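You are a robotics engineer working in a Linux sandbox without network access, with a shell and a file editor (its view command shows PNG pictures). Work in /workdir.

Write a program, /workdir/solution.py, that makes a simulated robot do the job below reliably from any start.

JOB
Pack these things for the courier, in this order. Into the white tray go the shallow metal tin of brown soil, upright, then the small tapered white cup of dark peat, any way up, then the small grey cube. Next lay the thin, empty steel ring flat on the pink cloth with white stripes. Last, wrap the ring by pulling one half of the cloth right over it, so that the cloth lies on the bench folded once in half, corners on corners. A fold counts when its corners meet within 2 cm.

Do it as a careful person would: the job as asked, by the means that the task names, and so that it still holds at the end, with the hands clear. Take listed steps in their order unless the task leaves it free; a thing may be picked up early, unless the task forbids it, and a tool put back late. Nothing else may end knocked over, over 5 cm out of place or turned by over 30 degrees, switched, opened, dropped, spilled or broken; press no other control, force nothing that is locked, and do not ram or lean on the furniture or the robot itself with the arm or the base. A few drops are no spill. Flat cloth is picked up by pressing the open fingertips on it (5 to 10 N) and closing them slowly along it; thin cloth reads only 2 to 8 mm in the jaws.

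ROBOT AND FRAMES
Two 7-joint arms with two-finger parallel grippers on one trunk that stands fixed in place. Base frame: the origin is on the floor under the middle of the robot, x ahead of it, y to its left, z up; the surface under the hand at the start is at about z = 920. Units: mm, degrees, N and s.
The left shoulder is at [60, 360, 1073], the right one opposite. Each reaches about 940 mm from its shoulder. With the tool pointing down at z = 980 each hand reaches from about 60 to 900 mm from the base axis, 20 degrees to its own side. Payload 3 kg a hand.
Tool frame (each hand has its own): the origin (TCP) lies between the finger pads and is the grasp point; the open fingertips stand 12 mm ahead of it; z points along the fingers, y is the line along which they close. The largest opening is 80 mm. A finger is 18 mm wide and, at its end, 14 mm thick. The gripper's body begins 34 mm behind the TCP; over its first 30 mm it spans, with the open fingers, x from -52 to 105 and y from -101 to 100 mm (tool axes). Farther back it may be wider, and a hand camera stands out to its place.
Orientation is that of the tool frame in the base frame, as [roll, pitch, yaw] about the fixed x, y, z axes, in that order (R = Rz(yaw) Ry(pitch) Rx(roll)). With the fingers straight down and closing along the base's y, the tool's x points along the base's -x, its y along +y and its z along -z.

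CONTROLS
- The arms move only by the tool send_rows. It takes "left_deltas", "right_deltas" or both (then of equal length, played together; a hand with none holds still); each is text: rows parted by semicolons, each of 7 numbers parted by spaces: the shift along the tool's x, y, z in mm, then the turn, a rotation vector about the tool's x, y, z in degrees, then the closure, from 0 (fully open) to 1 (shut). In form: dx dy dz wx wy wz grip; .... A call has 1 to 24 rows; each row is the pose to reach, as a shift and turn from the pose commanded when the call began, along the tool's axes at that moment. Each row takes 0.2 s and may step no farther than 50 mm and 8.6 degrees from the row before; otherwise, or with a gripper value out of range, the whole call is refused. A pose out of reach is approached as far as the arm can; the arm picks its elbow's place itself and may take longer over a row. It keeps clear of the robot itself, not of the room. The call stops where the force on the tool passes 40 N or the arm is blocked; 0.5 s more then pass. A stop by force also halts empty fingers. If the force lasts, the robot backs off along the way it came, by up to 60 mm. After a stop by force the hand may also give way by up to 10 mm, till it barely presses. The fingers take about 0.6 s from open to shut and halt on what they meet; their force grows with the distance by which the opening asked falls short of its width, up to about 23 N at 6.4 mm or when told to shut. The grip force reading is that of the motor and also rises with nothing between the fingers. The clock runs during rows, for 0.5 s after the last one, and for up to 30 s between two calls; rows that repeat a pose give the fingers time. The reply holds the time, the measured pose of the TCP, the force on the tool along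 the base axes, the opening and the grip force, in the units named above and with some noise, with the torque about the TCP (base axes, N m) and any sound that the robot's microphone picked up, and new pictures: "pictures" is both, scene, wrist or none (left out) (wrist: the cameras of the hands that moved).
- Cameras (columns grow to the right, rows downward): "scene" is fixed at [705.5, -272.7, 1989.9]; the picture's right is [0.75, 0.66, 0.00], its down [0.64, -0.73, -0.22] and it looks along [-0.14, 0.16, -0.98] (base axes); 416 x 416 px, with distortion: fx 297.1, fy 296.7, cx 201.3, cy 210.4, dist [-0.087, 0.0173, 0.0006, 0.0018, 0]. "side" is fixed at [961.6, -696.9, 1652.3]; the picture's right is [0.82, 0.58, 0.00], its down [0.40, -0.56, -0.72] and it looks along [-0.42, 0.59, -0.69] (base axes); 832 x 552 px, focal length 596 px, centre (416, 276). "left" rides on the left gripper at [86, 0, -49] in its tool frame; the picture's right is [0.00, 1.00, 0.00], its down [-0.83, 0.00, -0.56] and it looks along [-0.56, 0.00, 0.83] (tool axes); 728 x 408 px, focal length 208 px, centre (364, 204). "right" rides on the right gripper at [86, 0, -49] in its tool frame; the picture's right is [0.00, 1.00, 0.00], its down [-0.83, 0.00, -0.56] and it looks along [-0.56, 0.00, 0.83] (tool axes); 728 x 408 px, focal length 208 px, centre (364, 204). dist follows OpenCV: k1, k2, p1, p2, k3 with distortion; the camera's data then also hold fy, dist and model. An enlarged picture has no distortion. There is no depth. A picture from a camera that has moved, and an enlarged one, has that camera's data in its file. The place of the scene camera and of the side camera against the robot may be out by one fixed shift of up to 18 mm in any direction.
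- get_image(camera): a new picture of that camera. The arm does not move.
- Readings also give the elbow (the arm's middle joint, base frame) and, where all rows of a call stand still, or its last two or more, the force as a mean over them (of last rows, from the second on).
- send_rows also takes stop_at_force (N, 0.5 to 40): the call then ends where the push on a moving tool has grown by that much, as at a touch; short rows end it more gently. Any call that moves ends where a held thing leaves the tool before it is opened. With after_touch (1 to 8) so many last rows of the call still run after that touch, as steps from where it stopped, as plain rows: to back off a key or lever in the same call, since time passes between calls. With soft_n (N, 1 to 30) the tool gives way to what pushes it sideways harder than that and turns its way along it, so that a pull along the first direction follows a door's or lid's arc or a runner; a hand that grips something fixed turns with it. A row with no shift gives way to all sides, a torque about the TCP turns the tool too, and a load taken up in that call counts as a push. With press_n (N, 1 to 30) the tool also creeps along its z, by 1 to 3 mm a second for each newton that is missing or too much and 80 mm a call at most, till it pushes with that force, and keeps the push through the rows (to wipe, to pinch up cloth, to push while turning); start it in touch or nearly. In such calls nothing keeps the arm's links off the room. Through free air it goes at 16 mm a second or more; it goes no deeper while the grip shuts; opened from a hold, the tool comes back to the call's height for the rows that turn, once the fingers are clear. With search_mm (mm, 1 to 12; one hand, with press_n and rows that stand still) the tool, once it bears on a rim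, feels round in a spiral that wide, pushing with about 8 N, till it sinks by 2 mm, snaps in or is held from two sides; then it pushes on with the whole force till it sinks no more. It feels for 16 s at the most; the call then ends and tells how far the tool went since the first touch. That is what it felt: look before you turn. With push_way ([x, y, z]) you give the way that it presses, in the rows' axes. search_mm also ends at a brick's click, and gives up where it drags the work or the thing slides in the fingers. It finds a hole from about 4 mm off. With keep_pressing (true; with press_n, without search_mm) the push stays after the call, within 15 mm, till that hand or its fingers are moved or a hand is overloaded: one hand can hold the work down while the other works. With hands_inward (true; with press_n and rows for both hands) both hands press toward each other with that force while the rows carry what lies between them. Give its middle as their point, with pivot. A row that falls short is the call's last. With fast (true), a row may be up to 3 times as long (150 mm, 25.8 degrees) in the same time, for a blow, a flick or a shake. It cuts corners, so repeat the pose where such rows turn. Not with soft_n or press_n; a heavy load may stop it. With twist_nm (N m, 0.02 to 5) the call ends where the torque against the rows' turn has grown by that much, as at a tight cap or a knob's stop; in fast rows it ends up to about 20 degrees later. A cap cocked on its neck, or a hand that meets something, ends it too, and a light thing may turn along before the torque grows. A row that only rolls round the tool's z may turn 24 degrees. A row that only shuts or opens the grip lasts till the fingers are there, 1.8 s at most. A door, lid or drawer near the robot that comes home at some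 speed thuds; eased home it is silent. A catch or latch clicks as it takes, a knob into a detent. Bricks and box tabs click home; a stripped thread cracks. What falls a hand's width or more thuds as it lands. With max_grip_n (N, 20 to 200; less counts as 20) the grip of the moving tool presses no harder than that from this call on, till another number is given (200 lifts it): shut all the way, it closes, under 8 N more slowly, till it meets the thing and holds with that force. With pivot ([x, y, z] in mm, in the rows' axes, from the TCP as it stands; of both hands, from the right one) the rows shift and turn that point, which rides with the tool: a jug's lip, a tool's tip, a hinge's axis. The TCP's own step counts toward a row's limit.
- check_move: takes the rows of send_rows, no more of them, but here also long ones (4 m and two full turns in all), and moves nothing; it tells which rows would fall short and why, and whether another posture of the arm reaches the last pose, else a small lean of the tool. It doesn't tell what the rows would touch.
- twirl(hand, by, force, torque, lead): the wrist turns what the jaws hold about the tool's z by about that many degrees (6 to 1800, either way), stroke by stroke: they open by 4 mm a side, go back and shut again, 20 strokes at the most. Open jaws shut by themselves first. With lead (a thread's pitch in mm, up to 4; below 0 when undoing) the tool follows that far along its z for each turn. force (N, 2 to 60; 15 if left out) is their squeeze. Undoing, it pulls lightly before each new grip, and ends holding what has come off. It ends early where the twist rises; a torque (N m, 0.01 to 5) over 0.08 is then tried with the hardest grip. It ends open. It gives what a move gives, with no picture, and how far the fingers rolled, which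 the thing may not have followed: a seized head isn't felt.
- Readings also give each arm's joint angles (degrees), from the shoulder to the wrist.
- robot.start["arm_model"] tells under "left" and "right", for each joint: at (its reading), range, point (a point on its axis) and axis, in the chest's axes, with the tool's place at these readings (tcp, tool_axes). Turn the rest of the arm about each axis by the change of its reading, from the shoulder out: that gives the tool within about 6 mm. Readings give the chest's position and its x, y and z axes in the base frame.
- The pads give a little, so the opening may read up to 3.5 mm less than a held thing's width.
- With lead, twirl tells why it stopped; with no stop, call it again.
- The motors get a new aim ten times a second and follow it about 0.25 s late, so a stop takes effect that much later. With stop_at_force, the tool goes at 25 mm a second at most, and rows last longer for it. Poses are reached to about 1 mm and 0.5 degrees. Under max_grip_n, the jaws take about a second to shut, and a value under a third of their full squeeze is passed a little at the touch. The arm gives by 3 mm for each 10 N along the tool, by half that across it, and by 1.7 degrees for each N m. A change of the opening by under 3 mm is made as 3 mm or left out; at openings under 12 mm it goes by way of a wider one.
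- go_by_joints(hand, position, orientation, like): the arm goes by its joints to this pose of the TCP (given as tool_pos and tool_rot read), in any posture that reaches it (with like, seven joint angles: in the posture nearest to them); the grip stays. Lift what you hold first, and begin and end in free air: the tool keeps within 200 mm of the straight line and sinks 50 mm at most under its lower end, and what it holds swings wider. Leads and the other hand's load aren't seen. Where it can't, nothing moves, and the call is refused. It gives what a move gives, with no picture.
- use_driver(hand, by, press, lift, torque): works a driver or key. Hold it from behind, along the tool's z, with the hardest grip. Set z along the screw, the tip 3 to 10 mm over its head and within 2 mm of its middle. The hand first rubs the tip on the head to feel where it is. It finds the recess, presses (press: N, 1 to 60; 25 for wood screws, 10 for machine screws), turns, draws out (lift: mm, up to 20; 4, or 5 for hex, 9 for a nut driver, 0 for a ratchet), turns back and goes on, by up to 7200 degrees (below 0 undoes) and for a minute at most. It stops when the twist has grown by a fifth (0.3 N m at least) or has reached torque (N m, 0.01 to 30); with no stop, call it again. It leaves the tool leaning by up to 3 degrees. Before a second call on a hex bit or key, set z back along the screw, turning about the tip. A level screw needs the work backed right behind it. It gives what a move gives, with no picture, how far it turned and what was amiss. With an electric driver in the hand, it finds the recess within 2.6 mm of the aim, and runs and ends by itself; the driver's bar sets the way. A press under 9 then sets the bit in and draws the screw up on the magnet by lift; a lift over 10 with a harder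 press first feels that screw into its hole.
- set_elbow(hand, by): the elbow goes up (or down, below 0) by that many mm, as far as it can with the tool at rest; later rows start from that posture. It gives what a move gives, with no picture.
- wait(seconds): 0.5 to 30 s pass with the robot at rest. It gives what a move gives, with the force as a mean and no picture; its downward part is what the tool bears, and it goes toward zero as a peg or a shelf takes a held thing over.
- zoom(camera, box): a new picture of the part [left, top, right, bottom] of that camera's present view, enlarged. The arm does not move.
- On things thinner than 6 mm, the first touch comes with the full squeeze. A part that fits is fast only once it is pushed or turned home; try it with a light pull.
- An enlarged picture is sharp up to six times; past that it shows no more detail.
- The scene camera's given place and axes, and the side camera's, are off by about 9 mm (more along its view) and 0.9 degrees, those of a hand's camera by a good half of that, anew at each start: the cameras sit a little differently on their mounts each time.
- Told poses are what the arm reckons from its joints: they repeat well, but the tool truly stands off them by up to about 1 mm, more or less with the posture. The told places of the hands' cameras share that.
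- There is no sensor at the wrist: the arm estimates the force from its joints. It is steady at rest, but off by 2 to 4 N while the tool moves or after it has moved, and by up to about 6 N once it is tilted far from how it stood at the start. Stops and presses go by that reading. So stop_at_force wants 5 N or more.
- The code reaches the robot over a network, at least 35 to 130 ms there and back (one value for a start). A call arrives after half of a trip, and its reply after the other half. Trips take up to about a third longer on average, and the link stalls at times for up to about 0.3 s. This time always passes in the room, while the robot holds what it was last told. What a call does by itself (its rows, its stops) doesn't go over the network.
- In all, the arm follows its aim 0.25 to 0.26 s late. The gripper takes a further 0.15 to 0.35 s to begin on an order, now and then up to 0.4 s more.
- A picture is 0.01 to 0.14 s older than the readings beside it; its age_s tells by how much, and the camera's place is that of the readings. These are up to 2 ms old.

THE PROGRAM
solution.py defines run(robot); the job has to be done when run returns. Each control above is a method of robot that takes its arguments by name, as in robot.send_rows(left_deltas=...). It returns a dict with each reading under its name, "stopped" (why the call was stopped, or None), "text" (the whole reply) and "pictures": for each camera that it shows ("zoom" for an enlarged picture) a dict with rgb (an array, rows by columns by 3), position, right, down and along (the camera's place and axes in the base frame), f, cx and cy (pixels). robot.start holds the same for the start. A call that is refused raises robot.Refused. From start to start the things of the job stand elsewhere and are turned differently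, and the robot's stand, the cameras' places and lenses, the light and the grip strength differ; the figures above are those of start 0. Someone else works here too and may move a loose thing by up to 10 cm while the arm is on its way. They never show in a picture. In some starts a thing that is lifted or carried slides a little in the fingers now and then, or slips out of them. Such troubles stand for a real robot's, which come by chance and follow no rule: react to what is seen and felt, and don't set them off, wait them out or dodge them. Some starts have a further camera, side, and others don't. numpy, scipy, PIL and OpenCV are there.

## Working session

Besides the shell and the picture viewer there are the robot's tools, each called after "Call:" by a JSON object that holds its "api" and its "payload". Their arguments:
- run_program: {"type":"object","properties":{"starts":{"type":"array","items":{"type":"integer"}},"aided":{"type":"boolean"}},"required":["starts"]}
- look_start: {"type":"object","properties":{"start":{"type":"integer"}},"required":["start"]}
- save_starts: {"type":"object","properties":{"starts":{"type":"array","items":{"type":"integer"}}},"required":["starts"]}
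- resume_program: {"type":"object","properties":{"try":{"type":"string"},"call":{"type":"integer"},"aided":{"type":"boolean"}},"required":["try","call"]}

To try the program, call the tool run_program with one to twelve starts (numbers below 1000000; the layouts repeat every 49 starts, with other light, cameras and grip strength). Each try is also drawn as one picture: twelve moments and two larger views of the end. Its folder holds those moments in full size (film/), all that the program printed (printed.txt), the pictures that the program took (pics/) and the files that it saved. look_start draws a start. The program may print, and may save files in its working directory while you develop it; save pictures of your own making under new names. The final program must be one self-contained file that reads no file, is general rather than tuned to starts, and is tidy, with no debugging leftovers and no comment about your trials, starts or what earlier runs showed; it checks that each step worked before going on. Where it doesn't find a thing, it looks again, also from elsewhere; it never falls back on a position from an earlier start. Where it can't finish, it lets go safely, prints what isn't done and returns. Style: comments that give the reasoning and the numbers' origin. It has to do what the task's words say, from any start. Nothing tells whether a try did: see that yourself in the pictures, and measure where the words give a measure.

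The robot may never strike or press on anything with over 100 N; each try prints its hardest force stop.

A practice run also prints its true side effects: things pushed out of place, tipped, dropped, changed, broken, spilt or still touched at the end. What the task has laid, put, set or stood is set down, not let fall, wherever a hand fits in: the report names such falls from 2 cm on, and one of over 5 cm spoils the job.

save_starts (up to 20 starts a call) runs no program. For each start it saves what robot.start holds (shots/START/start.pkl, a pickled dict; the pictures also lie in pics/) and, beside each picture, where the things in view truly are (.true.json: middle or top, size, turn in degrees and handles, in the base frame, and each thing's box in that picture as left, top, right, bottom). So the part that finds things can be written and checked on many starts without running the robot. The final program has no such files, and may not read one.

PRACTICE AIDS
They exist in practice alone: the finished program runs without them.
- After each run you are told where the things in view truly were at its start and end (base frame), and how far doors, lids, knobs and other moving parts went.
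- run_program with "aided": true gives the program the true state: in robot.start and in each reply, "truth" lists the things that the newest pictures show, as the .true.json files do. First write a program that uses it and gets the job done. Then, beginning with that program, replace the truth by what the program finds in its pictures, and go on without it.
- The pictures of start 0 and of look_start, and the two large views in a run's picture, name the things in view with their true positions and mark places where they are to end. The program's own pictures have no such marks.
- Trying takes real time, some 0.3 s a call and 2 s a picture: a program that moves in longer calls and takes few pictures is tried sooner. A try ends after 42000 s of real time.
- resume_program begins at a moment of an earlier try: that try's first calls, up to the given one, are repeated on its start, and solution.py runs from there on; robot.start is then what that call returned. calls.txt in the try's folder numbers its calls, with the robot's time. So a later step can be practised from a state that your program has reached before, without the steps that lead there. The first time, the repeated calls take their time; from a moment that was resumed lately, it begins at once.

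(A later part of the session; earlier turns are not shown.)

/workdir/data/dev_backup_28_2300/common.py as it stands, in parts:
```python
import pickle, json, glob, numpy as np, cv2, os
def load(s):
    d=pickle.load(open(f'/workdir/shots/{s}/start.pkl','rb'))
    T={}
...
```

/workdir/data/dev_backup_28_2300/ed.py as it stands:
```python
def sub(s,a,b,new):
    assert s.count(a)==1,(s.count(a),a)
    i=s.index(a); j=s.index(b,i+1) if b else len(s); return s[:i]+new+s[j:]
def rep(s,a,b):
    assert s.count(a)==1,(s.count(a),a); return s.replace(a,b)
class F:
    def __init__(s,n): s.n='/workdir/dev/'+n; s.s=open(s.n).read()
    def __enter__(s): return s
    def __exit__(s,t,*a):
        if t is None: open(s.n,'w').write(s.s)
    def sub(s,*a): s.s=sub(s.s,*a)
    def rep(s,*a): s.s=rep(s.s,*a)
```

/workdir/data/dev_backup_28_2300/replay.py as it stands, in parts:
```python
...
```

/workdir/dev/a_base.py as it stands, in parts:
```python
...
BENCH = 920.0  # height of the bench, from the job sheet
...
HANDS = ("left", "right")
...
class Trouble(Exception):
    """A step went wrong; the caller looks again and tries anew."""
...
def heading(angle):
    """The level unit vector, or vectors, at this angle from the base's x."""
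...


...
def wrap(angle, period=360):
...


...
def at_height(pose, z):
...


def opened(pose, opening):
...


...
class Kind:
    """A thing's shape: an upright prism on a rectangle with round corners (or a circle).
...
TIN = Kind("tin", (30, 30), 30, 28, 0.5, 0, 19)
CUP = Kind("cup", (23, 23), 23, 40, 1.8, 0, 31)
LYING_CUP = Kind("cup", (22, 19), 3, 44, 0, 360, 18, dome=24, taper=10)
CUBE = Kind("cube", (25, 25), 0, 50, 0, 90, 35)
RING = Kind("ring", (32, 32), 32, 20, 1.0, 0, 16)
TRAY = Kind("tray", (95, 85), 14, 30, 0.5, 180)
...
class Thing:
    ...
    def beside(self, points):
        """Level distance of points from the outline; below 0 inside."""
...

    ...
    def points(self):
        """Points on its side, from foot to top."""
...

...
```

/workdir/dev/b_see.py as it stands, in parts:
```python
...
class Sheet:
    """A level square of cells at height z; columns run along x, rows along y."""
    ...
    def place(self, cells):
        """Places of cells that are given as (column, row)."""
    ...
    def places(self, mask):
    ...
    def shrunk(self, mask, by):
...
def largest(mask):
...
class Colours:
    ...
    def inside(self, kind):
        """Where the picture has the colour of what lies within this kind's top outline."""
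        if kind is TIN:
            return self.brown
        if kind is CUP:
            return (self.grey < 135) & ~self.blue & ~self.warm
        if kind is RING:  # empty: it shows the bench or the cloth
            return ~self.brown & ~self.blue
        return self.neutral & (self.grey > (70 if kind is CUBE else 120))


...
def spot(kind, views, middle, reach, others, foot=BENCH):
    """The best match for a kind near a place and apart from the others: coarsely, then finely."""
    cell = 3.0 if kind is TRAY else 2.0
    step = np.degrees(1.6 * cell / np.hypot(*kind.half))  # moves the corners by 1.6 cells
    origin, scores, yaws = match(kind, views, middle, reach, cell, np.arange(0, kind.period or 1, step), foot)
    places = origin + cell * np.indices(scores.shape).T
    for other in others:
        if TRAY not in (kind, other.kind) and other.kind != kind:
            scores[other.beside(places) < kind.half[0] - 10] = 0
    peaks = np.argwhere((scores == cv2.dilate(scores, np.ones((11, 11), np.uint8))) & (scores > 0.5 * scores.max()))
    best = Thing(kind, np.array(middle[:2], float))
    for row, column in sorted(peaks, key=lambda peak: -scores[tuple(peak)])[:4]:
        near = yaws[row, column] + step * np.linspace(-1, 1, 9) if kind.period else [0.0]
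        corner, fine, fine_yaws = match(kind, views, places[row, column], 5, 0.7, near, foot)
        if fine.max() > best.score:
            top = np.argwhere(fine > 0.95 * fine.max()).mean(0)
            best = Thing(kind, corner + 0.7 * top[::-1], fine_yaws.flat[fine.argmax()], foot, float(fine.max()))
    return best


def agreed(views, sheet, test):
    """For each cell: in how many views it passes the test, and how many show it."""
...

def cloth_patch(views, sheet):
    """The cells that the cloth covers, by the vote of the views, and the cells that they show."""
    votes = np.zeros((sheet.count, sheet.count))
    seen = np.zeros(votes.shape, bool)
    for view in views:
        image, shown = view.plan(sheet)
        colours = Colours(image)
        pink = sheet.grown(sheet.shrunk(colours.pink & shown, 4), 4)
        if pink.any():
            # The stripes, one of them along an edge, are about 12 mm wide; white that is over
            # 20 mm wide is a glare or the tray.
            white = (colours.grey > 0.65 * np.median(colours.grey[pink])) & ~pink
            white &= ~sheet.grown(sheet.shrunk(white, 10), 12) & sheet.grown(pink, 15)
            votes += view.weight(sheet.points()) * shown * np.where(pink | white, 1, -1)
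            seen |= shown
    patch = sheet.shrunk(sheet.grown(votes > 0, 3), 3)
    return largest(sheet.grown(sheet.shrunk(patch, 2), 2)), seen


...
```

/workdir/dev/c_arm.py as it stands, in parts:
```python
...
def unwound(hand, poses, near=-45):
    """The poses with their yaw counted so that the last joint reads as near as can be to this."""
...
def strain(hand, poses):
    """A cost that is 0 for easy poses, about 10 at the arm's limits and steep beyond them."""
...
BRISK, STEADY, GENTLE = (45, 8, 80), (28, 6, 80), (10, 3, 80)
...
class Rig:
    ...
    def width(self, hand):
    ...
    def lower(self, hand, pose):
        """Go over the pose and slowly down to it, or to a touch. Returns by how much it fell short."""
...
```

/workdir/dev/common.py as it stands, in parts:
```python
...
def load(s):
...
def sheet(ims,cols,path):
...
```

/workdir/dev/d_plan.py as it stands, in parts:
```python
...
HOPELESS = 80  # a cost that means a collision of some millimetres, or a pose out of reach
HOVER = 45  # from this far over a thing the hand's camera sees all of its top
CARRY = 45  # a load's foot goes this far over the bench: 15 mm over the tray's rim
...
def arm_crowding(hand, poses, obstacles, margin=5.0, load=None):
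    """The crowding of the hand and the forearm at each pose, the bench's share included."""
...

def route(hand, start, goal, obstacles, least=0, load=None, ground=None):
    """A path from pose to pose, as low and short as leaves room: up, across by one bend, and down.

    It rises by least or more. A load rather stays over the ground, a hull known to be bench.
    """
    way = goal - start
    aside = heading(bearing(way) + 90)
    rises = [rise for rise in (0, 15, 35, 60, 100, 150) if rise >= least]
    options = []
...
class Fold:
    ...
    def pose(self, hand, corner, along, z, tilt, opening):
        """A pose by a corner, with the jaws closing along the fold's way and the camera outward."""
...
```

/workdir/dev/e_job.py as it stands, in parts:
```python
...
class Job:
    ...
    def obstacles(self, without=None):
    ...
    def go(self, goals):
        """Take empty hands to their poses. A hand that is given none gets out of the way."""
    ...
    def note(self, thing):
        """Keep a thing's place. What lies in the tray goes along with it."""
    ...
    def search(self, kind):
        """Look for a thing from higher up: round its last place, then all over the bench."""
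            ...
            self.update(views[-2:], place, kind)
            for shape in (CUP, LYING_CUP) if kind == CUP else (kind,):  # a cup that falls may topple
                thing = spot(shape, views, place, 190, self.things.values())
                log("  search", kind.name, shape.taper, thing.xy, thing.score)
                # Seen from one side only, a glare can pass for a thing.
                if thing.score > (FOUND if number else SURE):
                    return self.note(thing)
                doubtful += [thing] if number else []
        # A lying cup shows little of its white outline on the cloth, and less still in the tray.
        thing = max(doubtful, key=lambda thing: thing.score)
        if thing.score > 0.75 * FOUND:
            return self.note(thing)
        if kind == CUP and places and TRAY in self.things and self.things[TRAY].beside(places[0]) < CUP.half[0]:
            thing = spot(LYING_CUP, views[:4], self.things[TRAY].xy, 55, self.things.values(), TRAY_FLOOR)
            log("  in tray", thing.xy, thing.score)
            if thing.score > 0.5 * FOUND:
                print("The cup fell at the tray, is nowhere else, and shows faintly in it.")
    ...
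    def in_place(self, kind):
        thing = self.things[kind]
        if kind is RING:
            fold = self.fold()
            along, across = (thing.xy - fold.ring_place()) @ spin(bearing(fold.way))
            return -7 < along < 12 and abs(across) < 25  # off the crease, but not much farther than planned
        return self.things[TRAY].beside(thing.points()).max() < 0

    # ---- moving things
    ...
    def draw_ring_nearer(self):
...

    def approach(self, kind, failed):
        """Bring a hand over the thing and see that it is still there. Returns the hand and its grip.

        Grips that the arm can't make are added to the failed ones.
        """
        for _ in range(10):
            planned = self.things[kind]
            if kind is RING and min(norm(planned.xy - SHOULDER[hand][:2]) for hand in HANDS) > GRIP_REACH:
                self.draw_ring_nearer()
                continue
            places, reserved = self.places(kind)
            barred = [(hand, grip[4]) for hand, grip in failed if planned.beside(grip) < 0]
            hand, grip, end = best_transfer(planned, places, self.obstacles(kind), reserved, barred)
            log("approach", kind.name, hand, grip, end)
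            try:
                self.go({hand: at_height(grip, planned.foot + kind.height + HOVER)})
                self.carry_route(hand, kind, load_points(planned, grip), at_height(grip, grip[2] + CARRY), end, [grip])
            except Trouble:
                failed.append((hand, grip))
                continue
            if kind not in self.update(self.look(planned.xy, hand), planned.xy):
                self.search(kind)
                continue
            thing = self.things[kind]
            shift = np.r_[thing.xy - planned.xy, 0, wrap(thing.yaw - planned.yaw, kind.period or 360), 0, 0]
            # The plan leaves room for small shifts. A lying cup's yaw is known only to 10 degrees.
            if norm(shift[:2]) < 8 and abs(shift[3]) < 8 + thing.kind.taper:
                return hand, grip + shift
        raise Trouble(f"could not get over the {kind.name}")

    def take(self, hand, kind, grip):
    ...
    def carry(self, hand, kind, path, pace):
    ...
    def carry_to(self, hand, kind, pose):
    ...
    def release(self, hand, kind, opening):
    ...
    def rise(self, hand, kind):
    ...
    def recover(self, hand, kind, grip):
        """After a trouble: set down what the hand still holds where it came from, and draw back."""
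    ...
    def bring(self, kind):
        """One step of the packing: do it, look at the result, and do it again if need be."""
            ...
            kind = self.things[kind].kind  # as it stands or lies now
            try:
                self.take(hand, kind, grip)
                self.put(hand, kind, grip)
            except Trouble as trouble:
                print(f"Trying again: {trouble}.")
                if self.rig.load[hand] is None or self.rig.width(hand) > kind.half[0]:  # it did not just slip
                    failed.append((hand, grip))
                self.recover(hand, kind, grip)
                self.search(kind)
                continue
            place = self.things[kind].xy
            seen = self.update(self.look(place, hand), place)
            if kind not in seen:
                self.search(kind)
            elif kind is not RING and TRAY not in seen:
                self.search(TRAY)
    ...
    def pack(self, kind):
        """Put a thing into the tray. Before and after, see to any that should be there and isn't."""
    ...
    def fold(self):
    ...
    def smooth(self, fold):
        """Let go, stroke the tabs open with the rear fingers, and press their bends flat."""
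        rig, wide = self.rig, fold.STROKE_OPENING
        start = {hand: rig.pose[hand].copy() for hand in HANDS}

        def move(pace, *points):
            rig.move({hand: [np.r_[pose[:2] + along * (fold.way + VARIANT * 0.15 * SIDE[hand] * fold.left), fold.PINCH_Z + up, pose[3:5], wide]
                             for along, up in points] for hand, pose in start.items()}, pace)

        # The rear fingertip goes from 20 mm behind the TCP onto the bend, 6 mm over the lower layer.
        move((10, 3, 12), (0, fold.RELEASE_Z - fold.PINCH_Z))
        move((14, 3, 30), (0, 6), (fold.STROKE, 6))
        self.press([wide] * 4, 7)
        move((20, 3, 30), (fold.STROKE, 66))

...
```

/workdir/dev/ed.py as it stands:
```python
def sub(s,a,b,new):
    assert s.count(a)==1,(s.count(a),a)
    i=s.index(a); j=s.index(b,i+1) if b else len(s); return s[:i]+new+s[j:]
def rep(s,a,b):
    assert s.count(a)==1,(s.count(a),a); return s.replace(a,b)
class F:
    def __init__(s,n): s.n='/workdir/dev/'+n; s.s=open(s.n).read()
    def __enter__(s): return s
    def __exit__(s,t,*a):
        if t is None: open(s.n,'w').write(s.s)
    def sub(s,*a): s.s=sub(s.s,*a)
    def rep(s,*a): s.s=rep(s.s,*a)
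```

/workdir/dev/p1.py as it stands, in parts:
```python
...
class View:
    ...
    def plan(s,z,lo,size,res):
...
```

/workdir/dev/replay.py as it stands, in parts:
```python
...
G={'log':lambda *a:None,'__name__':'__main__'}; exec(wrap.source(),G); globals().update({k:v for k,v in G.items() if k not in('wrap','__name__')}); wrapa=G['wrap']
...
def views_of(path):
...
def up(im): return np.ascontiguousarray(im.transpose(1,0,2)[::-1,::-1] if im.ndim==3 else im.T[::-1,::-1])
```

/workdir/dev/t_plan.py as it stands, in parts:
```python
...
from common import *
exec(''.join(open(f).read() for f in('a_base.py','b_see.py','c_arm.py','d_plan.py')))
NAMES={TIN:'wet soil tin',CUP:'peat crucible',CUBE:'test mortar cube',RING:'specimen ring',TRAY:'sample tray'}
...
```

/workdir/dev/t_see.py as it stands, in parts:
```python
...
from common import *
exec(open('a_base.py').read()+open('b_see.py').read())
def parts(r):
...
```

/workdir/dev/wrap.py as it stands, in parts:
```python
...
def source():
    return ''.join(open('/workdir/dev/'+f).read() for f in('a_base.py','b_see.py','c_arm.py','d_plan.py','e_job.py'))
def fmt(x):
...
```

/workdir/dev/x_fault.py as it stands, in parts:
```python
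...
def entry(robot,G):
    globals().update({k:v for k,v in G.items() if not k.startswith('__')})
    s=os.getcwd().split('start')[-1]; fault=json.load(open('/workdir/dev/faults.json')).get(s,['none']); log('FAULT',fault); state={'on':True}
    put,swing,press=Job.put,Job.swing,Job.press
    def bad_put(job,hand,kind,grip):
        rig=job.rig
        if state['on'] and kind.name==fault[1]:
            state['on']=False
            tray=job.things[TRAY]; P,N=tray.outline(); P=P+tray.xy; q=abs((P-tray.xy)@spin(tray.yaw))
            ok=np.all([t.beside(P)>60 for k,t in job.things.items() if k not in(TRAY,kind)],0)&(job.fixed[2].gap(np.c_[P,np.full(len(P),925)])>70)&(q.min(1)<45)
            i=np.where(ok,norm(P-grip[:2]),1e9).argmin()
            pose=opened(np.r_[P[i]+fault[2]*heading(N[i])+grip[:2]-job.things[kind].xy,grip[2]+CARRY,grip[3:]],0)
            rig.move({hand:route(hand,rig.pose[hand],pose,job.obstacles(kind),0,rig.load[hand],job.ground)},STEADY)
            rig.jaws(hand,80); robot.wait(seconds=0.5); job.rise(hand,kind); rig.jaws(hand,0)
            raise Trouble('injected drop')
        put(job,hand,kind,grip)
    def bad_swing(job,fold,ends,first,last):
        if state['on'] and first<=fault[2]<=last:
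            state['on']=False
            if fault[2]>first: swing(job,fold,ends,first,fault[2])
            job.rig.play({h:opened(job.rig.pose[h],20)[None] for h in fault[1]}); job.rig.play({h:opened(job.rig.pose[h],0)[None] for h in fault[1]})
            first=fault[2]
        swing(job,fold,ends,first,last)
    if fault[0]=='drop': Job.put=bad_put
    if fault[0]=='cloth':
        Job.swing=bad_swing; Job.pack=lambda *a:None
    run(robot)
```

```bash
cd /workdir/dev; cat x_drop.py; cat > t_wheel.py <<'EOF'
from replay import *
def case(run,s,ns,name='wet soil tin'):
    C,V=views_of(f'/workdir/data/runs/{run}_{s}.pkl'); T=[t for n in range(ns[-1]+1) for t in C[n][2].get('truth',[]) if t['name']==name][-1]
    return [V[i] for i in ns],T
if __name__=='__main__':
    V,T=case('025',18,[25,26,29,30,33,34,37]); print(T)
    sh=Sheet(T['centre'],70,T['centre'][2],0.6)
    sheet([up(np.where(m[...,None],im,im//3)) for im,m in (v.plan(sh) for v in V)],4,'/workdir/view/a.png')
EOF
python t_wheel.py; grep -h 'TRUTH wet' ../runs/022_start*/log.txt | awk '$NF>5' | cut -c1-100
```

```text
"""Drop things on the tray's rim (as a slip would), then take the pictures that a search takes."""
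import os, numpy as np
def entry(robot,G):
    globals().update({k:v for k,v in G.items() if not k.startswith('__')})
    s=int(os.getcwd().split('start')[-1]); rng=np.random.default_rng(s)
    job=Job(robot); rig=job.rig; job.survey()
    for n,kind in enumerate((TIN,CUP,CUBE)):
        hand,grip=job.approach(kind,[]); job.take(hand,kind,grip)
        tray=job.things[TRAY]; P,N=tray.outline(); P=P+tray.xy
        ok=np.all([t.beside(P)>80 for k,t in job.things.items() if k not in(TRAY,kind)],0)&(job.fixed[2].gap(np.c_[P,np.full(len(P),925)])>70)
        i=np.where(ok,norm(P-grip[:2]),1e9).argmin(); off=[-8,3,10,16,-2,7][(s//49+n)%6]
        spot_=P[i]+off*heading(N[i]); pose=opened(np.r_[spot_+grip[:2]-job.things[kind].xy,grip[2]+CARRY,grip[3:]],0)
        rig.move({hand:route(hand,rig.pose[hand],pose,job.obstacles(kind),0,rig.load[hand],job.ground)},STEADY)
        rig.jaws(hand,80); rig.load[hand]=None; robot.wait(seconds=1.0)
        job.rise(hand,kind)
        for k in range(2):
            way=spot_-SHOULDER[hand][:2]; stand=SHOULDER[hand][:2]+way*np.clip(norm(way),330,600)/norm(way)
            job.go({hand:np.r_[stand,1150,bearing(way)-SIDE[hand]*45*k,25,80]}); views=job.look(spot_,hand)
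            t=spot(kind,views,spot_,125,[]); log('DROP',kind.name,'off',off,'call',len(robot.calls)-1,'seen',t.xy,t.score)
        name={TIN:'wet soil tin',CUP:'peat crucible',CUBE:'test mortar cube'}[kind]
        T=[t for t in robot.calls[-1][2]['truth'] if t['name']==name]; log('DROP truth',T,'beside',tray.beside(robot.truth[name][:2]))
        job.things[kind]=Thing(kind,robot.truth[name][:2].astype(float))
        if kind is TIN: job.places=lambda k:(tray_places(job.things[TRAY],k),[]); job.update=lambda *a:list(job.things)
{'name': 'wet soil tin', 'centre': [505.0, 228.0, 950.0], 'size': [60.0, 60.0, 28.0], 'yaw': -90.0, 'tilt': 90, 'foot_top_z': [908.0, 992.0]}
      TRUTH wet soil tin [436. 187. 950.] yaw 165.0 tilt 90
      TRUTH wet soil tin [121. 625.  78.] yaw -105.0 tilt 111
      TRUTH wet soil tin [-523. 1002.   30.] yaw 145.0 tilt 90
      TRUTH wet soil tin [-598. 1055.   30.] yaw -35.0 tilt 90
      TRUTH wet soil tin [-2016.  2058.    30.] yaw -35.0 tilt 90
      TRUTH wet soil tin [-2084.  2106.    30.] yaw 145.0 tilt 90
      TRUTH wet soil tin [-2152.  2154.    30.] yaw -35.0 tilt 90
      TRUTH wet soil tin [-2218.  2201.    30.] yaw 145.0 tilt 90
      TRUTH wet soil tin [-2895.  2685.    30.] yaw -25.0 tilt 90
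      TRUTH wet soil tin [-2879.  2682.    30.] yaw -17.0 tilt 90
      TRUTH wet soil tin [-2863.  2677.    30.] yaw -17.0 tilt 90
      TRUTH wet soil tin [-2792.  2656.    30.] yaw 163.0 tilt 90
      TRUTH wet soil tin [-2710.  2631.    30.] yaw -17.0 tilt 90
      TRUTH wet soil tin [555. 133. 950.] yaw -79.0 tilt 90
      TRUTH wet soil tin [373. 149. 950.] yaw 18.0 tilt 90
      TRUTH wet soil tin [206. 126. 618.] yaw 26.0 tilt 98
      TRUTH wet soil tin [179. 138.  75.] yaw 28.0 tilt 90
```

View /workdir/view/a.png

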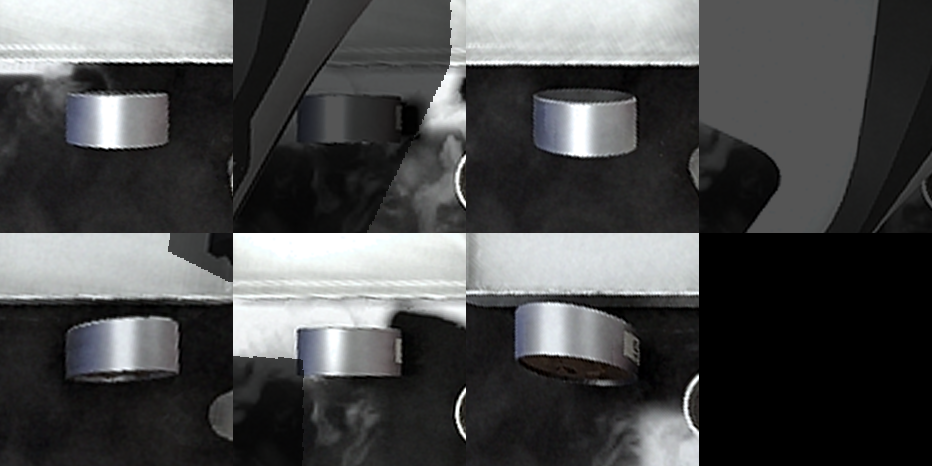

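```bash
cd /workdir/dev; python - <<'EOF'
from ed import F
with F('a_base.py') as f:
    f.rep('''CUP = Kind("cup", (23, 23), 23, 40, 1.8, 0, 31)
''','''LYING_TIN = Kind("tin", (30, 14), 0, 60, 0, 180, 35, dome=30)  # on its side, its open face toward its y
CUP = Kind("cup", (23, 23), 23, 40, 1.8, 0, 31)
''')
with F('b_see.py') as f:
    f.rep('''        if kind is RING:  # empty''','''        if kind is LYING_TIN:  # bare metal, which may mirror the rail's blue
            return (self.grey > 60) & ~self.pink & ~self.warm
        if kind is RING:  # empty''')
    f.rep('< kind.half[0] - 10] = 0','< min(kind.half) - 10] = 0')
    f.rep('''def cloth_patch(views, sheet):''','''def facing_soil(tin, views):
    """The lying tin, turned the way that its soil shows. With no soil in view it has no score."""
    sheet = Sheet(tin.xy, 45, tin.foot + tin.kind.dome, 1.0)
    brown = sheet.places(sheet.shrunk(agreed(views, sheet, lambda colours: colours.brown)[0] > 0, 1.5))
    side = (brown[tin.beside(brown) < 15] - tin.xy) @ heading(tin.yaw + 90)
    log("  soil", len(side), np.sign(side).sum())
    if abs(np.sign(side).sum()) < 30:  # square millimetres
        return replace(tin, score=0.0)
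    return replace(tin, yaw=tin.yaw + 180 * (np.median(side) < 0))


def cloth_patch(views, sheet):''')
EOF
cat > t_wheel2.py <<'EOF'
from t_wheel import *
import replay
def show(V,T,mid):
    t=spot(LYING_TIN,V,mid,190,[]); G['log']=print
    print(len(V),'views',t.xy,round(t.yaw),round(t.score,2),'truth',T['centre'],T['yaw'],T['tilt']); t=facing_soil(t,V); print('   ->',round(t.yaw),t.score>0)
for ns in([25,26],[25,26,29,30],[25,26,29,30,33,34],[25,26,29,30,33,34,37,38]):
    V,T=case('025',18,ns); show(V,T,np.array([588,216.]))
for s,n in((211,29),(269,29),(2,29),(52,29),(103,29),(156,29)):
    C=pickle.load(open(f'/workdir/data/runs/022_{s}.pkl','rb')); idx=[i for i,c in enumerate(C) if c[0] in('get_image','zoom') and 18<i<33][:4]
    V,T=case('022',s,idx); print(s,idx); show(V,T,np.array([520,200.]))
EOF
python t_wheel2.py
```

```text
2 views [503.5 227.3] 90 0.41 truth [505.0, 228.0, 950.0] -90.0 90
  soil 0 0.0
   -> 90 False
calibrated 0.8464971666787994 [ -1.   -2.5   2.3   0.6  -0.2   0.5   1.7  -1.3  -3.2  -0.2  -0.    0.    8.8 -18.5  -5.3  -0.3   1.6   0.   -0.    0.   -0.1   0.1  -0.1   0.1  -0. ]
4 views [500.4 227. ] 90 0.38 truth [505.0, 228.0, 950.0] -90.0 90
  soil 0 0.0
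   -> 90 False
calibrated 0.8464971666787994 [ -1.   -2.5   2.3   0.6  -0.2   0.5   1.7  -1.3  -3.2  -0.2  -0.    0.    8.8 -18.5  -5.3  -0.3   1.6   0.   -0.    0.   -0.1   0.1  -0.1   0.1  -0. ]
6 views [503.5 227.3] 90 0.36 truth [505.0, 228.0, 950.0] -90.0 90
  soil 0 0.0
   -> 90 False
calibrated 0.8464971666787994 [ -1.   -2.5   2.3   0.6  -0.2   0.5   1.7  -1.3  -3.2  -0.2  -0.    0.    8.8 -18.5  -5.3  -0.3   1.6   0.   -0.    0.   -0.1   0.1  -0.1   0.1  -0. ]
8 views [503.7 227.3] 90 0.35 truth [505.0, 228.0, 950.0] -90.0 90
  soil 102 102.0
   -> 90 True
calibrated 0.8428856144015973 [  1.2  -1.1   5.7   0.1   0.5  -0.2   2.5  -2.4  -2.3  -0.7  -0.5   0.2  -0.6 -14.   -2.    0.5  -0.   -0.1  -0.   -0.2   0.1   0.1  -0.2   0.    0.2  -0.2   0. ]
211 [24, 25, 28, 29]
4 views [560.5 303.4] 0 0.34 truth [454.0, 129.0, 964.0] 177.0 0
  soil 0 0.0
   -> 0 False
calibrated 0.7348188263733589 [-1.7  4.2 -1.  -0.5  0.4  0.1  0.1 -0.6 -1.6 -0.2  0.   0.1 -1.  22.6 -1.9 -0.6  0.8 -0.8 -0.   0.1 -0.1 -0.1  0.1 -0.1  0.2  0.1 -0.1]
269 [24, 25, 28, 29]
4 views [556.4 132. ] 101 0.42 truth [555.0, 133.0, 950.0] -79.0 90
  soil 0 0.0
   -> 101 False
calibrated 0.7809869280469077 [  1.8   4.1  -3.5   0.   -0.4   0.9   1.2   2.5  14.2  -0.1   0.1   0.2   4.8   6.5 -13.6  -0.3   0.1  -0.2  -0.1  -0.   -0.1  -0.1   0.1   0.    0.2   0.1  -0.1]
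2 [24, 25, 28, 29]
4 views [696.5 273.6] 91 0.36 truth [520.0, 305.0, 964.0] -63.0 0
  soil 0 0.0
   -> 91 False
calibrated 0.8638557335910733 [  0.1   4.7  -7.9   0.3  -0.1  -0.3  -1.2   1.4   7.2   0.2   0.3   0.1  21.7 -11.4   5.6   0.6  -0.8  -0.6   0.1  -0.2  -0.1   0.1  -0.1  -0.    0.3  -0.1  -0.1]
52 [24, 25, 28, 29]
4 views [678.6 331.3] 90 0.41 truth [179.0, 138.0, 75.0] 28.0 90
  soil 0 0.0
   -> 90 False
calibrated 0.8201917806383912 [  1.7  -0.8  -2.9  -0.6   0.5  -0.8  -3.   -1.2  -6.2   0.4   0.1  -0.5   7.7 -14.6  -3.2   0.7  -0.6  -0.1   0.   -0.1  -0.1   0.1  -0.1  -0.1   0.7  -0.2  -0.2]
103 [24, 25, 28, 29]
4 views [420.6 255.4] 169 0.41 truth [-2863.0, 2677.0, 30.0] -17.0 90
  soil 0 0.0
   -> 169 False
calibrated 0.8387809235650019 [ -5.1   5.4   2.2   0.1   0.1  -0.3   0.7  -1.7  -2.1  -0.5  -0.3  -0.1  -7.  -12.  -10.8   0.3  -0.2   0.6   0.1  -0.1  -0.2  -0.    0.1  -0.1   0.3   0.1  -0.2]
156 [24, 25, 28, 29]
4 views [339.1 250.7] 91 0.36 truth [519.0, 188.0, 979.0] 63.0 0
  soil 0 0.0
   -> 91 False
```

```bash
cd /workdir/dev; cat > t_wheel3.py <<'EOF'
from t_wheel import *
C=pickle.load(open('/workdir/data/runs/025_18.pkl','rb')); idx=[i for i,c in enumerate(C) if c[0] in('get_image','zoom') and i>24]
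V,T=case('025',18,idx); mid=np.array([588,216.])
for dome in (30,22,15,10,5):
    K=replace(LYING_TIN,dome=dome); G['LYING_TIN']=K
    t=spot(K,V,mid,190,[]); u=spot(K,V,np.array(T['centre'][:2]),10,[]); print(dome,t.xy,round(t.yaw),round(t.score,2),'| local',u.xy,round(u.yaw),round(u.score,2))
sh=Sheet(mid,250,950,1.0); p,s=agreed(V,sh,lambda c:c.brown)
ims=[up(np.where(m[...,None],im,im//3)) for im,m in (v.plan(sh) for v in V[6:7])]+[up((p.clip(0,3)*85).astype(np.uint8))]
sheet(ims,2,'/workdir/view/a.png')
EOF
python t_wheel3.py
```

```text
30 [503.3 227.3] 90 0.34 | local [503.4 227.3] 90 0.34
22 [503.2 227.2] 90 0.38 | local [503.4 227. ] 90 0.37
15 [503.2 227.2] 90 0.4 | local [503.3 227. ] 90 0.39
10 [503.6 222.1] 90 0.42 | local [503.4 222.1] 90 0.42
5 [503.7 220.3] 89 0.4 | local [503.4 220.3] 89 0.4
```

View /workdir/view/a.png

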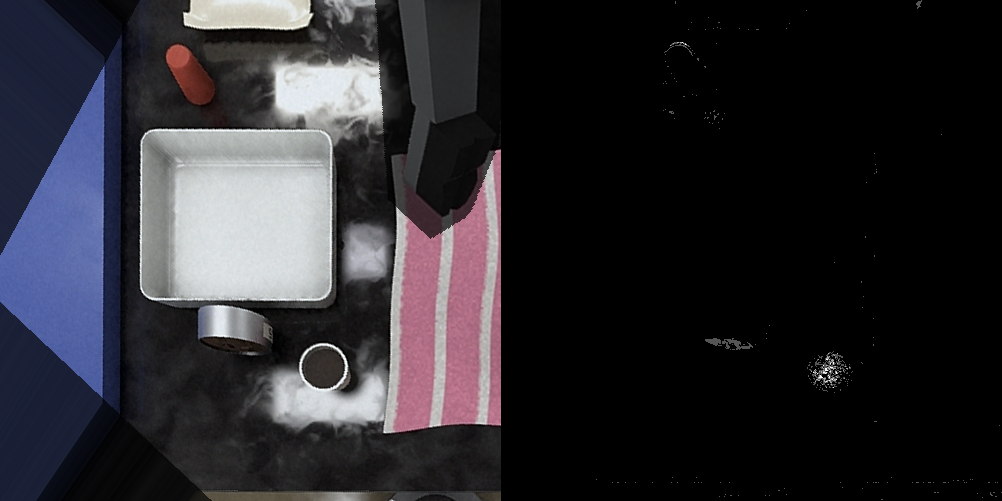

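```bash
cd /workdir/dev; python - <<'EOF'
from ed import F
with F('a_base.py') as f:
    f.rep('60, 0, 180, 35, dome=30)','60, 0, 180, 35, dome=18)')
with F('b_see.py') as f:
    f.sub('def facing_soil(','def cloth_patch(','''def lying_tin(views, middle, others):
    """The tin on its side, or None. Its outline is faint; the soil tells its place and its open face."""
    sheet = Sheet(middle, 250, BENCH + TIN.half[0], 1.0)
    brown = sheet.shrunk(agreed(views, sheet, lambda colours: colours.brown)[0] > 0, 1.5)
    for other in others:
        brown &= (other.kind in (TRAY, TIN)) | (other.beside(sheet.points()) > 5)
    soil = sheet.places(largest(brown))
    if len(soil) < 30:  # a sliver of 15 by 2 mm
        return None
    tin = spot(LYING_TIN, views, soil.mean(0), 35, others)
    side = (soil.mean(0) - tin.xy) @ heading(tin.yaw + 90)
    log("  lying tin", len(soil), tin.xy, tin.yaw, tin.score, side)
    return replace(tin, yaw=tin.yaw + 180 * (side < 0)) if tin.score > 0.25 else None


''')
with F('d_plan.py') as f:
    f.rep('''def route(hand,''','''def best_righting(tin, place, obstacles):
    """The hand, the grip and the pose for standing a lying tin up at a place.

    The jaws take it across, leaning toward its open face, and swing it by 65 degrees about their
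    own line. That is as far as the hand clears the bench; past 25, it tips onto its base anyway.
    """
    options = []
    for hand, (side, tilt, swung) in itertools.product(HANDS, ((270, -15, 50), (90, 40, -25))):
        grip = np.r_[tin.xy, tin.foot + tin.kind.grip, tin.yaw + side, tilt, 80]
        poses = unwound(hand, [grip, *(np.r_[place, BENCH + 27, yaw, swung, 80] for yaw in range(0, 360, 15))])
        costs = strain(hand, poses) + arm_crowding(hand, poses, obstacles) + 0.006 * abs(poses[:, 3] - poses[0, 3])
        options.append((costs[0] + costs[1:].min(), hand, poses[0], poses[1 + costs[1:].argmin()]))
    cost, *best = min(options, key=lambda option: option[0])
    log("righting", [option[0] for option in options], best)
    if cost > HOPELESS:
        raise Trouble("the tin lies on its side where no hand can stand it up")
    return best


def route(hand,''')
with F('e_job.py') as f:
    f.rep('''        # A lying cup shows little''','''        if kind == TIN and places and (tin := lying_tin(views, places[0], self.things.values())):
            return self.note(tin)
        # A lying cup shows little''')
    f.rep('''        return self.things[TRAY].beside(thing.points()).max() < 0
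''','''        return thing.kind is not LYING_TIN and self.things[TRAY].beside(thing.points()).max() < 0
''')
    f.rep('''    def approach(self, kind, failed):''','''    def stand_tin_up(self):
        """Stand it on the cloth, the one place that is sure to have room for a leaning hand."""
        hand, grip, end = best_righting(self.things[TIN], self.cloth.middle, self.obstacles(TIN))
        self.go({hand: at_height(grip, BENCH + LYING_TIN.height + HOVER)})
        try:
            self.take(hand, LYING_TIN, grip)
            self.carry_to(hand, LYING_TIN, end)
            self.rig.lower(hand, opened(end, 0))
        except Trouble as trouble:
            print(f"Trying again: {trouble}.")
        self.recover(hand, LYING_TIN, end)
        self.search(TIN)

    def approach(self, kind, failed):''')
EOF
grep -n "def recover" -A16 e_job.py
```

```text
296:    def recover(self, hand, kind, grip):
297-        """After a trouble: set down what the hand still holds where it came from, and draw back."""
298-        rig = self.rig
299-        if rig.load[hand] is not None and rig.width(hand) > kind.half[0]:
300-            with suppress(Trouble):
301-                self.carry(hand, kind, [at_height(rig.pose[hand], max(grip[2] + CARRY, rig.pose[hand][2]))], GENTLE)
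302-                self.carry_to(hand, kind, grip)
303-                rig.lower(hand, opened(grip, 0))
304-            if rig.width(hand) > kind.half[0] and rig.pose[hand][2] > grip[2] + 18:
305-                raise Trouble(f"the {kind.name} can't be set back")
306-        if rig.load[hand] is not None:
307-            self.note(replace(self.things[kind], xy=rig.pose[hand][:2].copy()))
308-        if rig.width(hand) < kind.half[0]:  # empty jaws open only once they are clear of the thing
309-            self.rise(hand, kind)
310-        self.release(hand, kind, grip[5])
311-
312-    def bring(self, kind):
```

```bash
cd /workdir/dev; python - <<'EOF'
from ed import F
with F('e_job.py') as f:
    f.sub('''        try:
            self.take(hand, LYING_TIN, grip)''','''        self.search(TIN)

    def approach''','''        with suppress(Trouble):  # the search tells whether it worked
            self.take(hand, LYING_TIN, grip)
        self.unload(hand, LYING_TIN, end)
''')
    f.rep('''                self.draw_ring_nearer()
                continue
''','''                self.draw_ring_nearer()
                continue
            if planned.kind is LYING_TIN:
                self.stand_tin_up()
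                continue
''')
    f.sub('''    def recover(self, hand, kind, grip):''','''    def bring(self, kind):''','''    def unload(self, hand, kind, pose):
        """Set down at this pose what the hand still holds, if anything, and draw back."""
        rig = self.rig
        if rig.load[hand] is not None and rig.width(hand) > kind.half[0]:
            with suppress(Trouble):
                self.carry(hand, kind, [at_height(rig.pose[hand], max(pose[2] + CARRY, rig.pose[hand][2]))], GENTLE)
                self.carry_to(hand, kind, pose)
                rig.lower(hand, opened(pose, 0))
            if rig.width(hand) > kind.half[0] and rig.pose[hand][2] > pose[2] + 18:
                raise Trouble(f"the {kind.name} can't be set down")
        if rig.load[hand] is not None:
            self.note(replace(self.things[kind], xy=rig.pose[hand][:2].copy()))
        if rig.width(hand) < kind.half[0]:  # empty jaws open only once they are clear of the thing
            self.rise(hand, kind)
        self.release(hand, kind, pose[5])

''')
    f.rep('self.recover(hand, kind, grip)','self.unload(hand, kind, grip)  # back where it came from')
    # the fold's stroke runs straight
    f.sub('''            rig.move({hand: [np.r_[pose[:2] + along * (fold.way + VARIANT''','''        # The rear fingertip''','''            rig.move({hand: [np.r_[pose[:2] + along * fold.way, fold.PINCH_Z + up, pose[3:5], wide]
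                             for along, up in points] for hand, pose in start.items()}, pace)

''')
EOF
python wrap.py; python t_re.py 025 18; tail -5 /tmp/re_025_18.txt | cut -c1-250
cat > ../solution.py <<'EOF'
import sys; sys.path.insert(0,'/workdir/dev'); import wrap
def run(robot): wrap.go(robot, replay=('/workdir/data/runs/025_18.pkl', 54))
EOF
tail -3 ../runs/025_start18/calls.txt | cut -c1-100
```

```text
frozen
18 done 1 ['Trying again: a move was cut short (stopped in row 10 (left hand): the held thing left the tool; the', 'END EOFError()'] []
  search tin 0 [ 942.8 -273.3] 0.00
  lying tin 44 [503.3 227.8] 90.00 0.41 6.35
righting [np.float64(4.4980071978438465), np.float64(10.059137856321877), np.float64(4.3975711985266175), np.float64(10.057162532070333)] ['right', array([503.3, 227.8, 955. ,  -0. , -15. ,  80. ]), array([555.4, -68.9, 947. ,   0. ,  50. ,  80. ])]
=== LIVE
END EOFError()
52 62.6 s send_rows
53 62.6 s get_image
54 62.7 s zoom
```

Call:
{"api": "resume_program", "payload": {"try": "025_start18", "call": 54, "aided": true}}

```text
start 18: the program ran to its end; ended at 258 s after 123 calls; force stops 0; side effects: none; picture: runs/026_start18/film.png
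truly, at the start (base frame, mm): wet soil tin middle [388.0, 261.0, 934.0], turned -52.0 degrees; sample tray middle [622.0, 230.0, 935.0], turned -90.0 degrees; peat crucible middle [468.0, 139.0, 940.0], turned -48.0 degrees; test mortar cube middle [373.0, 395.0, 945.0], turned -107.0 degrees; specimen ring middle [810.0, -176.0, 930.0], turned -23.0 degrees; dish cloth middle [561.0, -71.0, 921.0], its own corners [[405.0, 88.0, 921.0], [403.0, -215.0, 921.0], [707.0, -223.0, 921.0], [709.0, 79.0, 921.0]], 100% lying open; island right side top [650.0, 0.0, 920.0], turned -90.0 degrees; rubber bung middle [782.0, 290.0, 934.0], turned -90.0 degrees; red clay sample bag middle [920.0, 230.0, 929.0]
truly, at the end (base frame, mm): wet soil tin middle [586.0, 219.0, 938.0], turned 0.0 degrees; sample tray middle [622.0, 230.0, 935.0], turned -90.0 degrees; peat crucible middle [653.0, 203.0, 944.0], turned -34.0 degrees; test mortar cube middle [636.0, 264.0, 949.0], turned -17.0 degrees; specimen ring middle [524.0, -68.0, 931.0], turned -24.0 degrees; dish cloth middle [490.0, -70.0, 925.0], its own corners [[418.0, 88.0, 921.0], [415.0, -215.0, 921.0], [411.0, -213.0, 930.0], [423.0, 82.0, 924.0]], 51% lying open; island right side top [650.0, 0.0, 920.0], turned -90.0 degrees; rubber bung middle [782.0, 290.0, 934.0], turned -90.0 degrees
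truly, parts that move: core cabinet left drawer slides from 0 (shut) to 360 (open) mm: 0 at the start, 0 to 0 on the way, 0 at the end; core cabinet right drawer slides from 0 (shut) to 360 (open) mm: 0 at the start, 0 to 0 on the way, 0 at the end
ok Done: finding the things.
 Trying again: a move was cut short (stopped in row 10 (left hand): the held thing left the tool; the commanded pose is now the measured one).
 Done: the tin into the tray.
 Done: the cup into the tray.
 Done: the cube into the tray.
 Trying again: a move was cut short (stopped in row 6 (right hand): the held thing left the tool; the commanded pose is now the measured one).
 Done: the ring onto the cloth.
 Done: the fold over the ring.
```

```bash
cd /workdir/runs/026_start18; sed -n '/=== LIVE/,/Done: the tin/p' log.txt | cut -c1-150 | grep -v 'check every' | head -40; cat /workdir/dev/faults.json
```

```text
=== LIVE
    #56 t89.1 rows 16 r [ 502.8  228.  1025.1] F[2. 1. 2.] w80.2 g0 
    #57 t92.8 rows 16 r [502.6 227.7 954.5] F[ 2. -1.  1.] w80.2 g0 
    #58 t94.1 rows 1 r [503.1 227.6 954.9] F[ 3. -0.  1.] w58.5 g37 
width 58.50
    #59 t95.9 rows 6 r [ 503.1  227.2 1000.2] F[ 1. -1.  0.] w58.5 g37 
      TRUTH wet soil tin [505. 228. 995.] yaw -90.0 tilt 90
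    #60 t96.6 rows 1 r [ 503.   227.2 1000. ] F[ 1. -1.  0.] w58.5 g37 
    #62 t102.6 rows 24 r [554.2 -69.1 988.7] F[ 1. -1.  1.] w58.5 g37 
      TRUTH wet soil tin [550. -68. 985.] yaw -39.0 tilt 25
    #63 t105.2 rows 10 r [555.8 -68.7 949.3] F[ 0. -3.  6.] w58.5 g37 
      TRUTH wet soil tin [552. -68. 945.] yaw -39.0 tilt 25
    #64 t107.0 rows 1 r [555.8 -68.5 947. ] F[ 0. -1.  1.] w79.4 g0 
      TRUTH wet soil tin [553. -68. 935.] yaw -30.0 tilt 0
    #65 t108.9 rows 7 r [ 555.2  -69.  1034.9] F[ 2. -1.  0.] w79.4 g0 
    #67 t111.1 rows 8 r [ 555.2  -68.2 1150.1] F[ 2. -1.  2.] w79.4 g0 
  search tin 0 [552.5 -68.6] 0.67
approach tin left [552.5 -68.6 939.  -40.    0.   76. ] [588.9 218.4 943.  -10.    0.   70. ]
    #71 t118.0 rows 18 l [552.9 -68.1 992.7] F[-0.  0.  2.] w77.1 g0 r [ 327.5 -478.4 1220. ] F[ 3. -2.  2.] w79.4 g0 
  update tin [555.1 -69.7] 0.00 0.82 [ 2.6 -1.1]
    #75 t121.5 rows 12 l [554.9 -69.9 938.8] F[ 0. -0.  1.] w77.1 g0 
    #76 t123.2 rows 1 l [554.6 -69.9 939. ] F[-0.  1.  1.] w58.9 g37 
width 58.90
    #77 t125.0 rows 6 l [555.7 -69.4 984.4] F[-1.  0. -1.] w58.9 g37 
      TRUTH wet soil tin [553. -68. 980.] yaw -30.0 tilt 0
put [588.9 218.4 943.  -10.    0.   70. ]
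    #79 t129.0 rows 14 l [590.  217.9 983.2] F[ 0.  0. -1.] w58.9 g37 
      TRUTH wet soil tin [587. 219. 979.] yaw 0.0 tilt 1
  update tray [622.5 232.8] 89.53 0.54 [0.  2.3]
  update cup [466.6 137.5] 0.00 0.58 [-3.4 -2.1]
    #82 t132.8 rows 10 l [589.2 218.7 942.4] F[-1.  0.  2.] w58.9 g37 
      TRUTH wet soil tin [586. 219. 938.] yaw 0.0 tilt 0
short 0.40
    #83 t134.1 rows 1 l [589.1 218.6 942.4] F[-1.  1.  3.] w69.9 g0 
    #84 t135.8 rows 6 l [ 588.3  218.5 1002.4] F[-0.  0. -1.] w69.9 g0 
  update tray [622.4 231.8] 90.07 0.49 [-0.1 -1. ]
  update tin [587.7 218.8] 0.00 0.83 [-1.2  1.8]
  update cup [466.9 137.4] 0.00 0.61 [ 0.3 -0.1]
Done: the tin into the tray.
{"2":["drop","cup",12],"52":["drop","cup",-9],"5":["drop","cup",8],"13":["cloth",["left"],20],"19":["cloth",["right"],90],"6":["cloth",["left"],150]}
```

```bash
cd /workdir/dev; python - <<'EOF'
from ed import F
with F('x_fault.py') as f:
    f.rep('''    if fault[0]=='drop': Job.put=bad_put
''','''    if fault[0]=='drop':
        Job.put=bad_put; pack=Job.pack; Job.lay_ring=Job.wrap_ring=lambda j:None
        order=['tin','cup','cube']; Job.pack=lambda j,k: pack(j,k) if order.index(k.name)<=order.index(fault[1]) else None
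''')
import json
json.dump({"57":["drop","tin",-10],"59":["drop","tin",-5],"63":["drop","tin",5],"66":["drop","tin",9],"67":["drop","tin",14],"69":["drop","tin",-15],"74":["drop","tin",19],"78":["drop","tin",1],"2":["drop","cup",12],"5":["drop","cup",8],"80":["drop","cup",-6],"82":["drop","cup",4]},open('faults.json','w'))
EOF
cat > ../solution.py <<'EOF'
import sys; sys.path.insert(0,'/workdir/dev'); import wrap, x_fault
def run(robot): wrap.go(robot, x_fault.entry)
EOF
```

```text
(no output)
```

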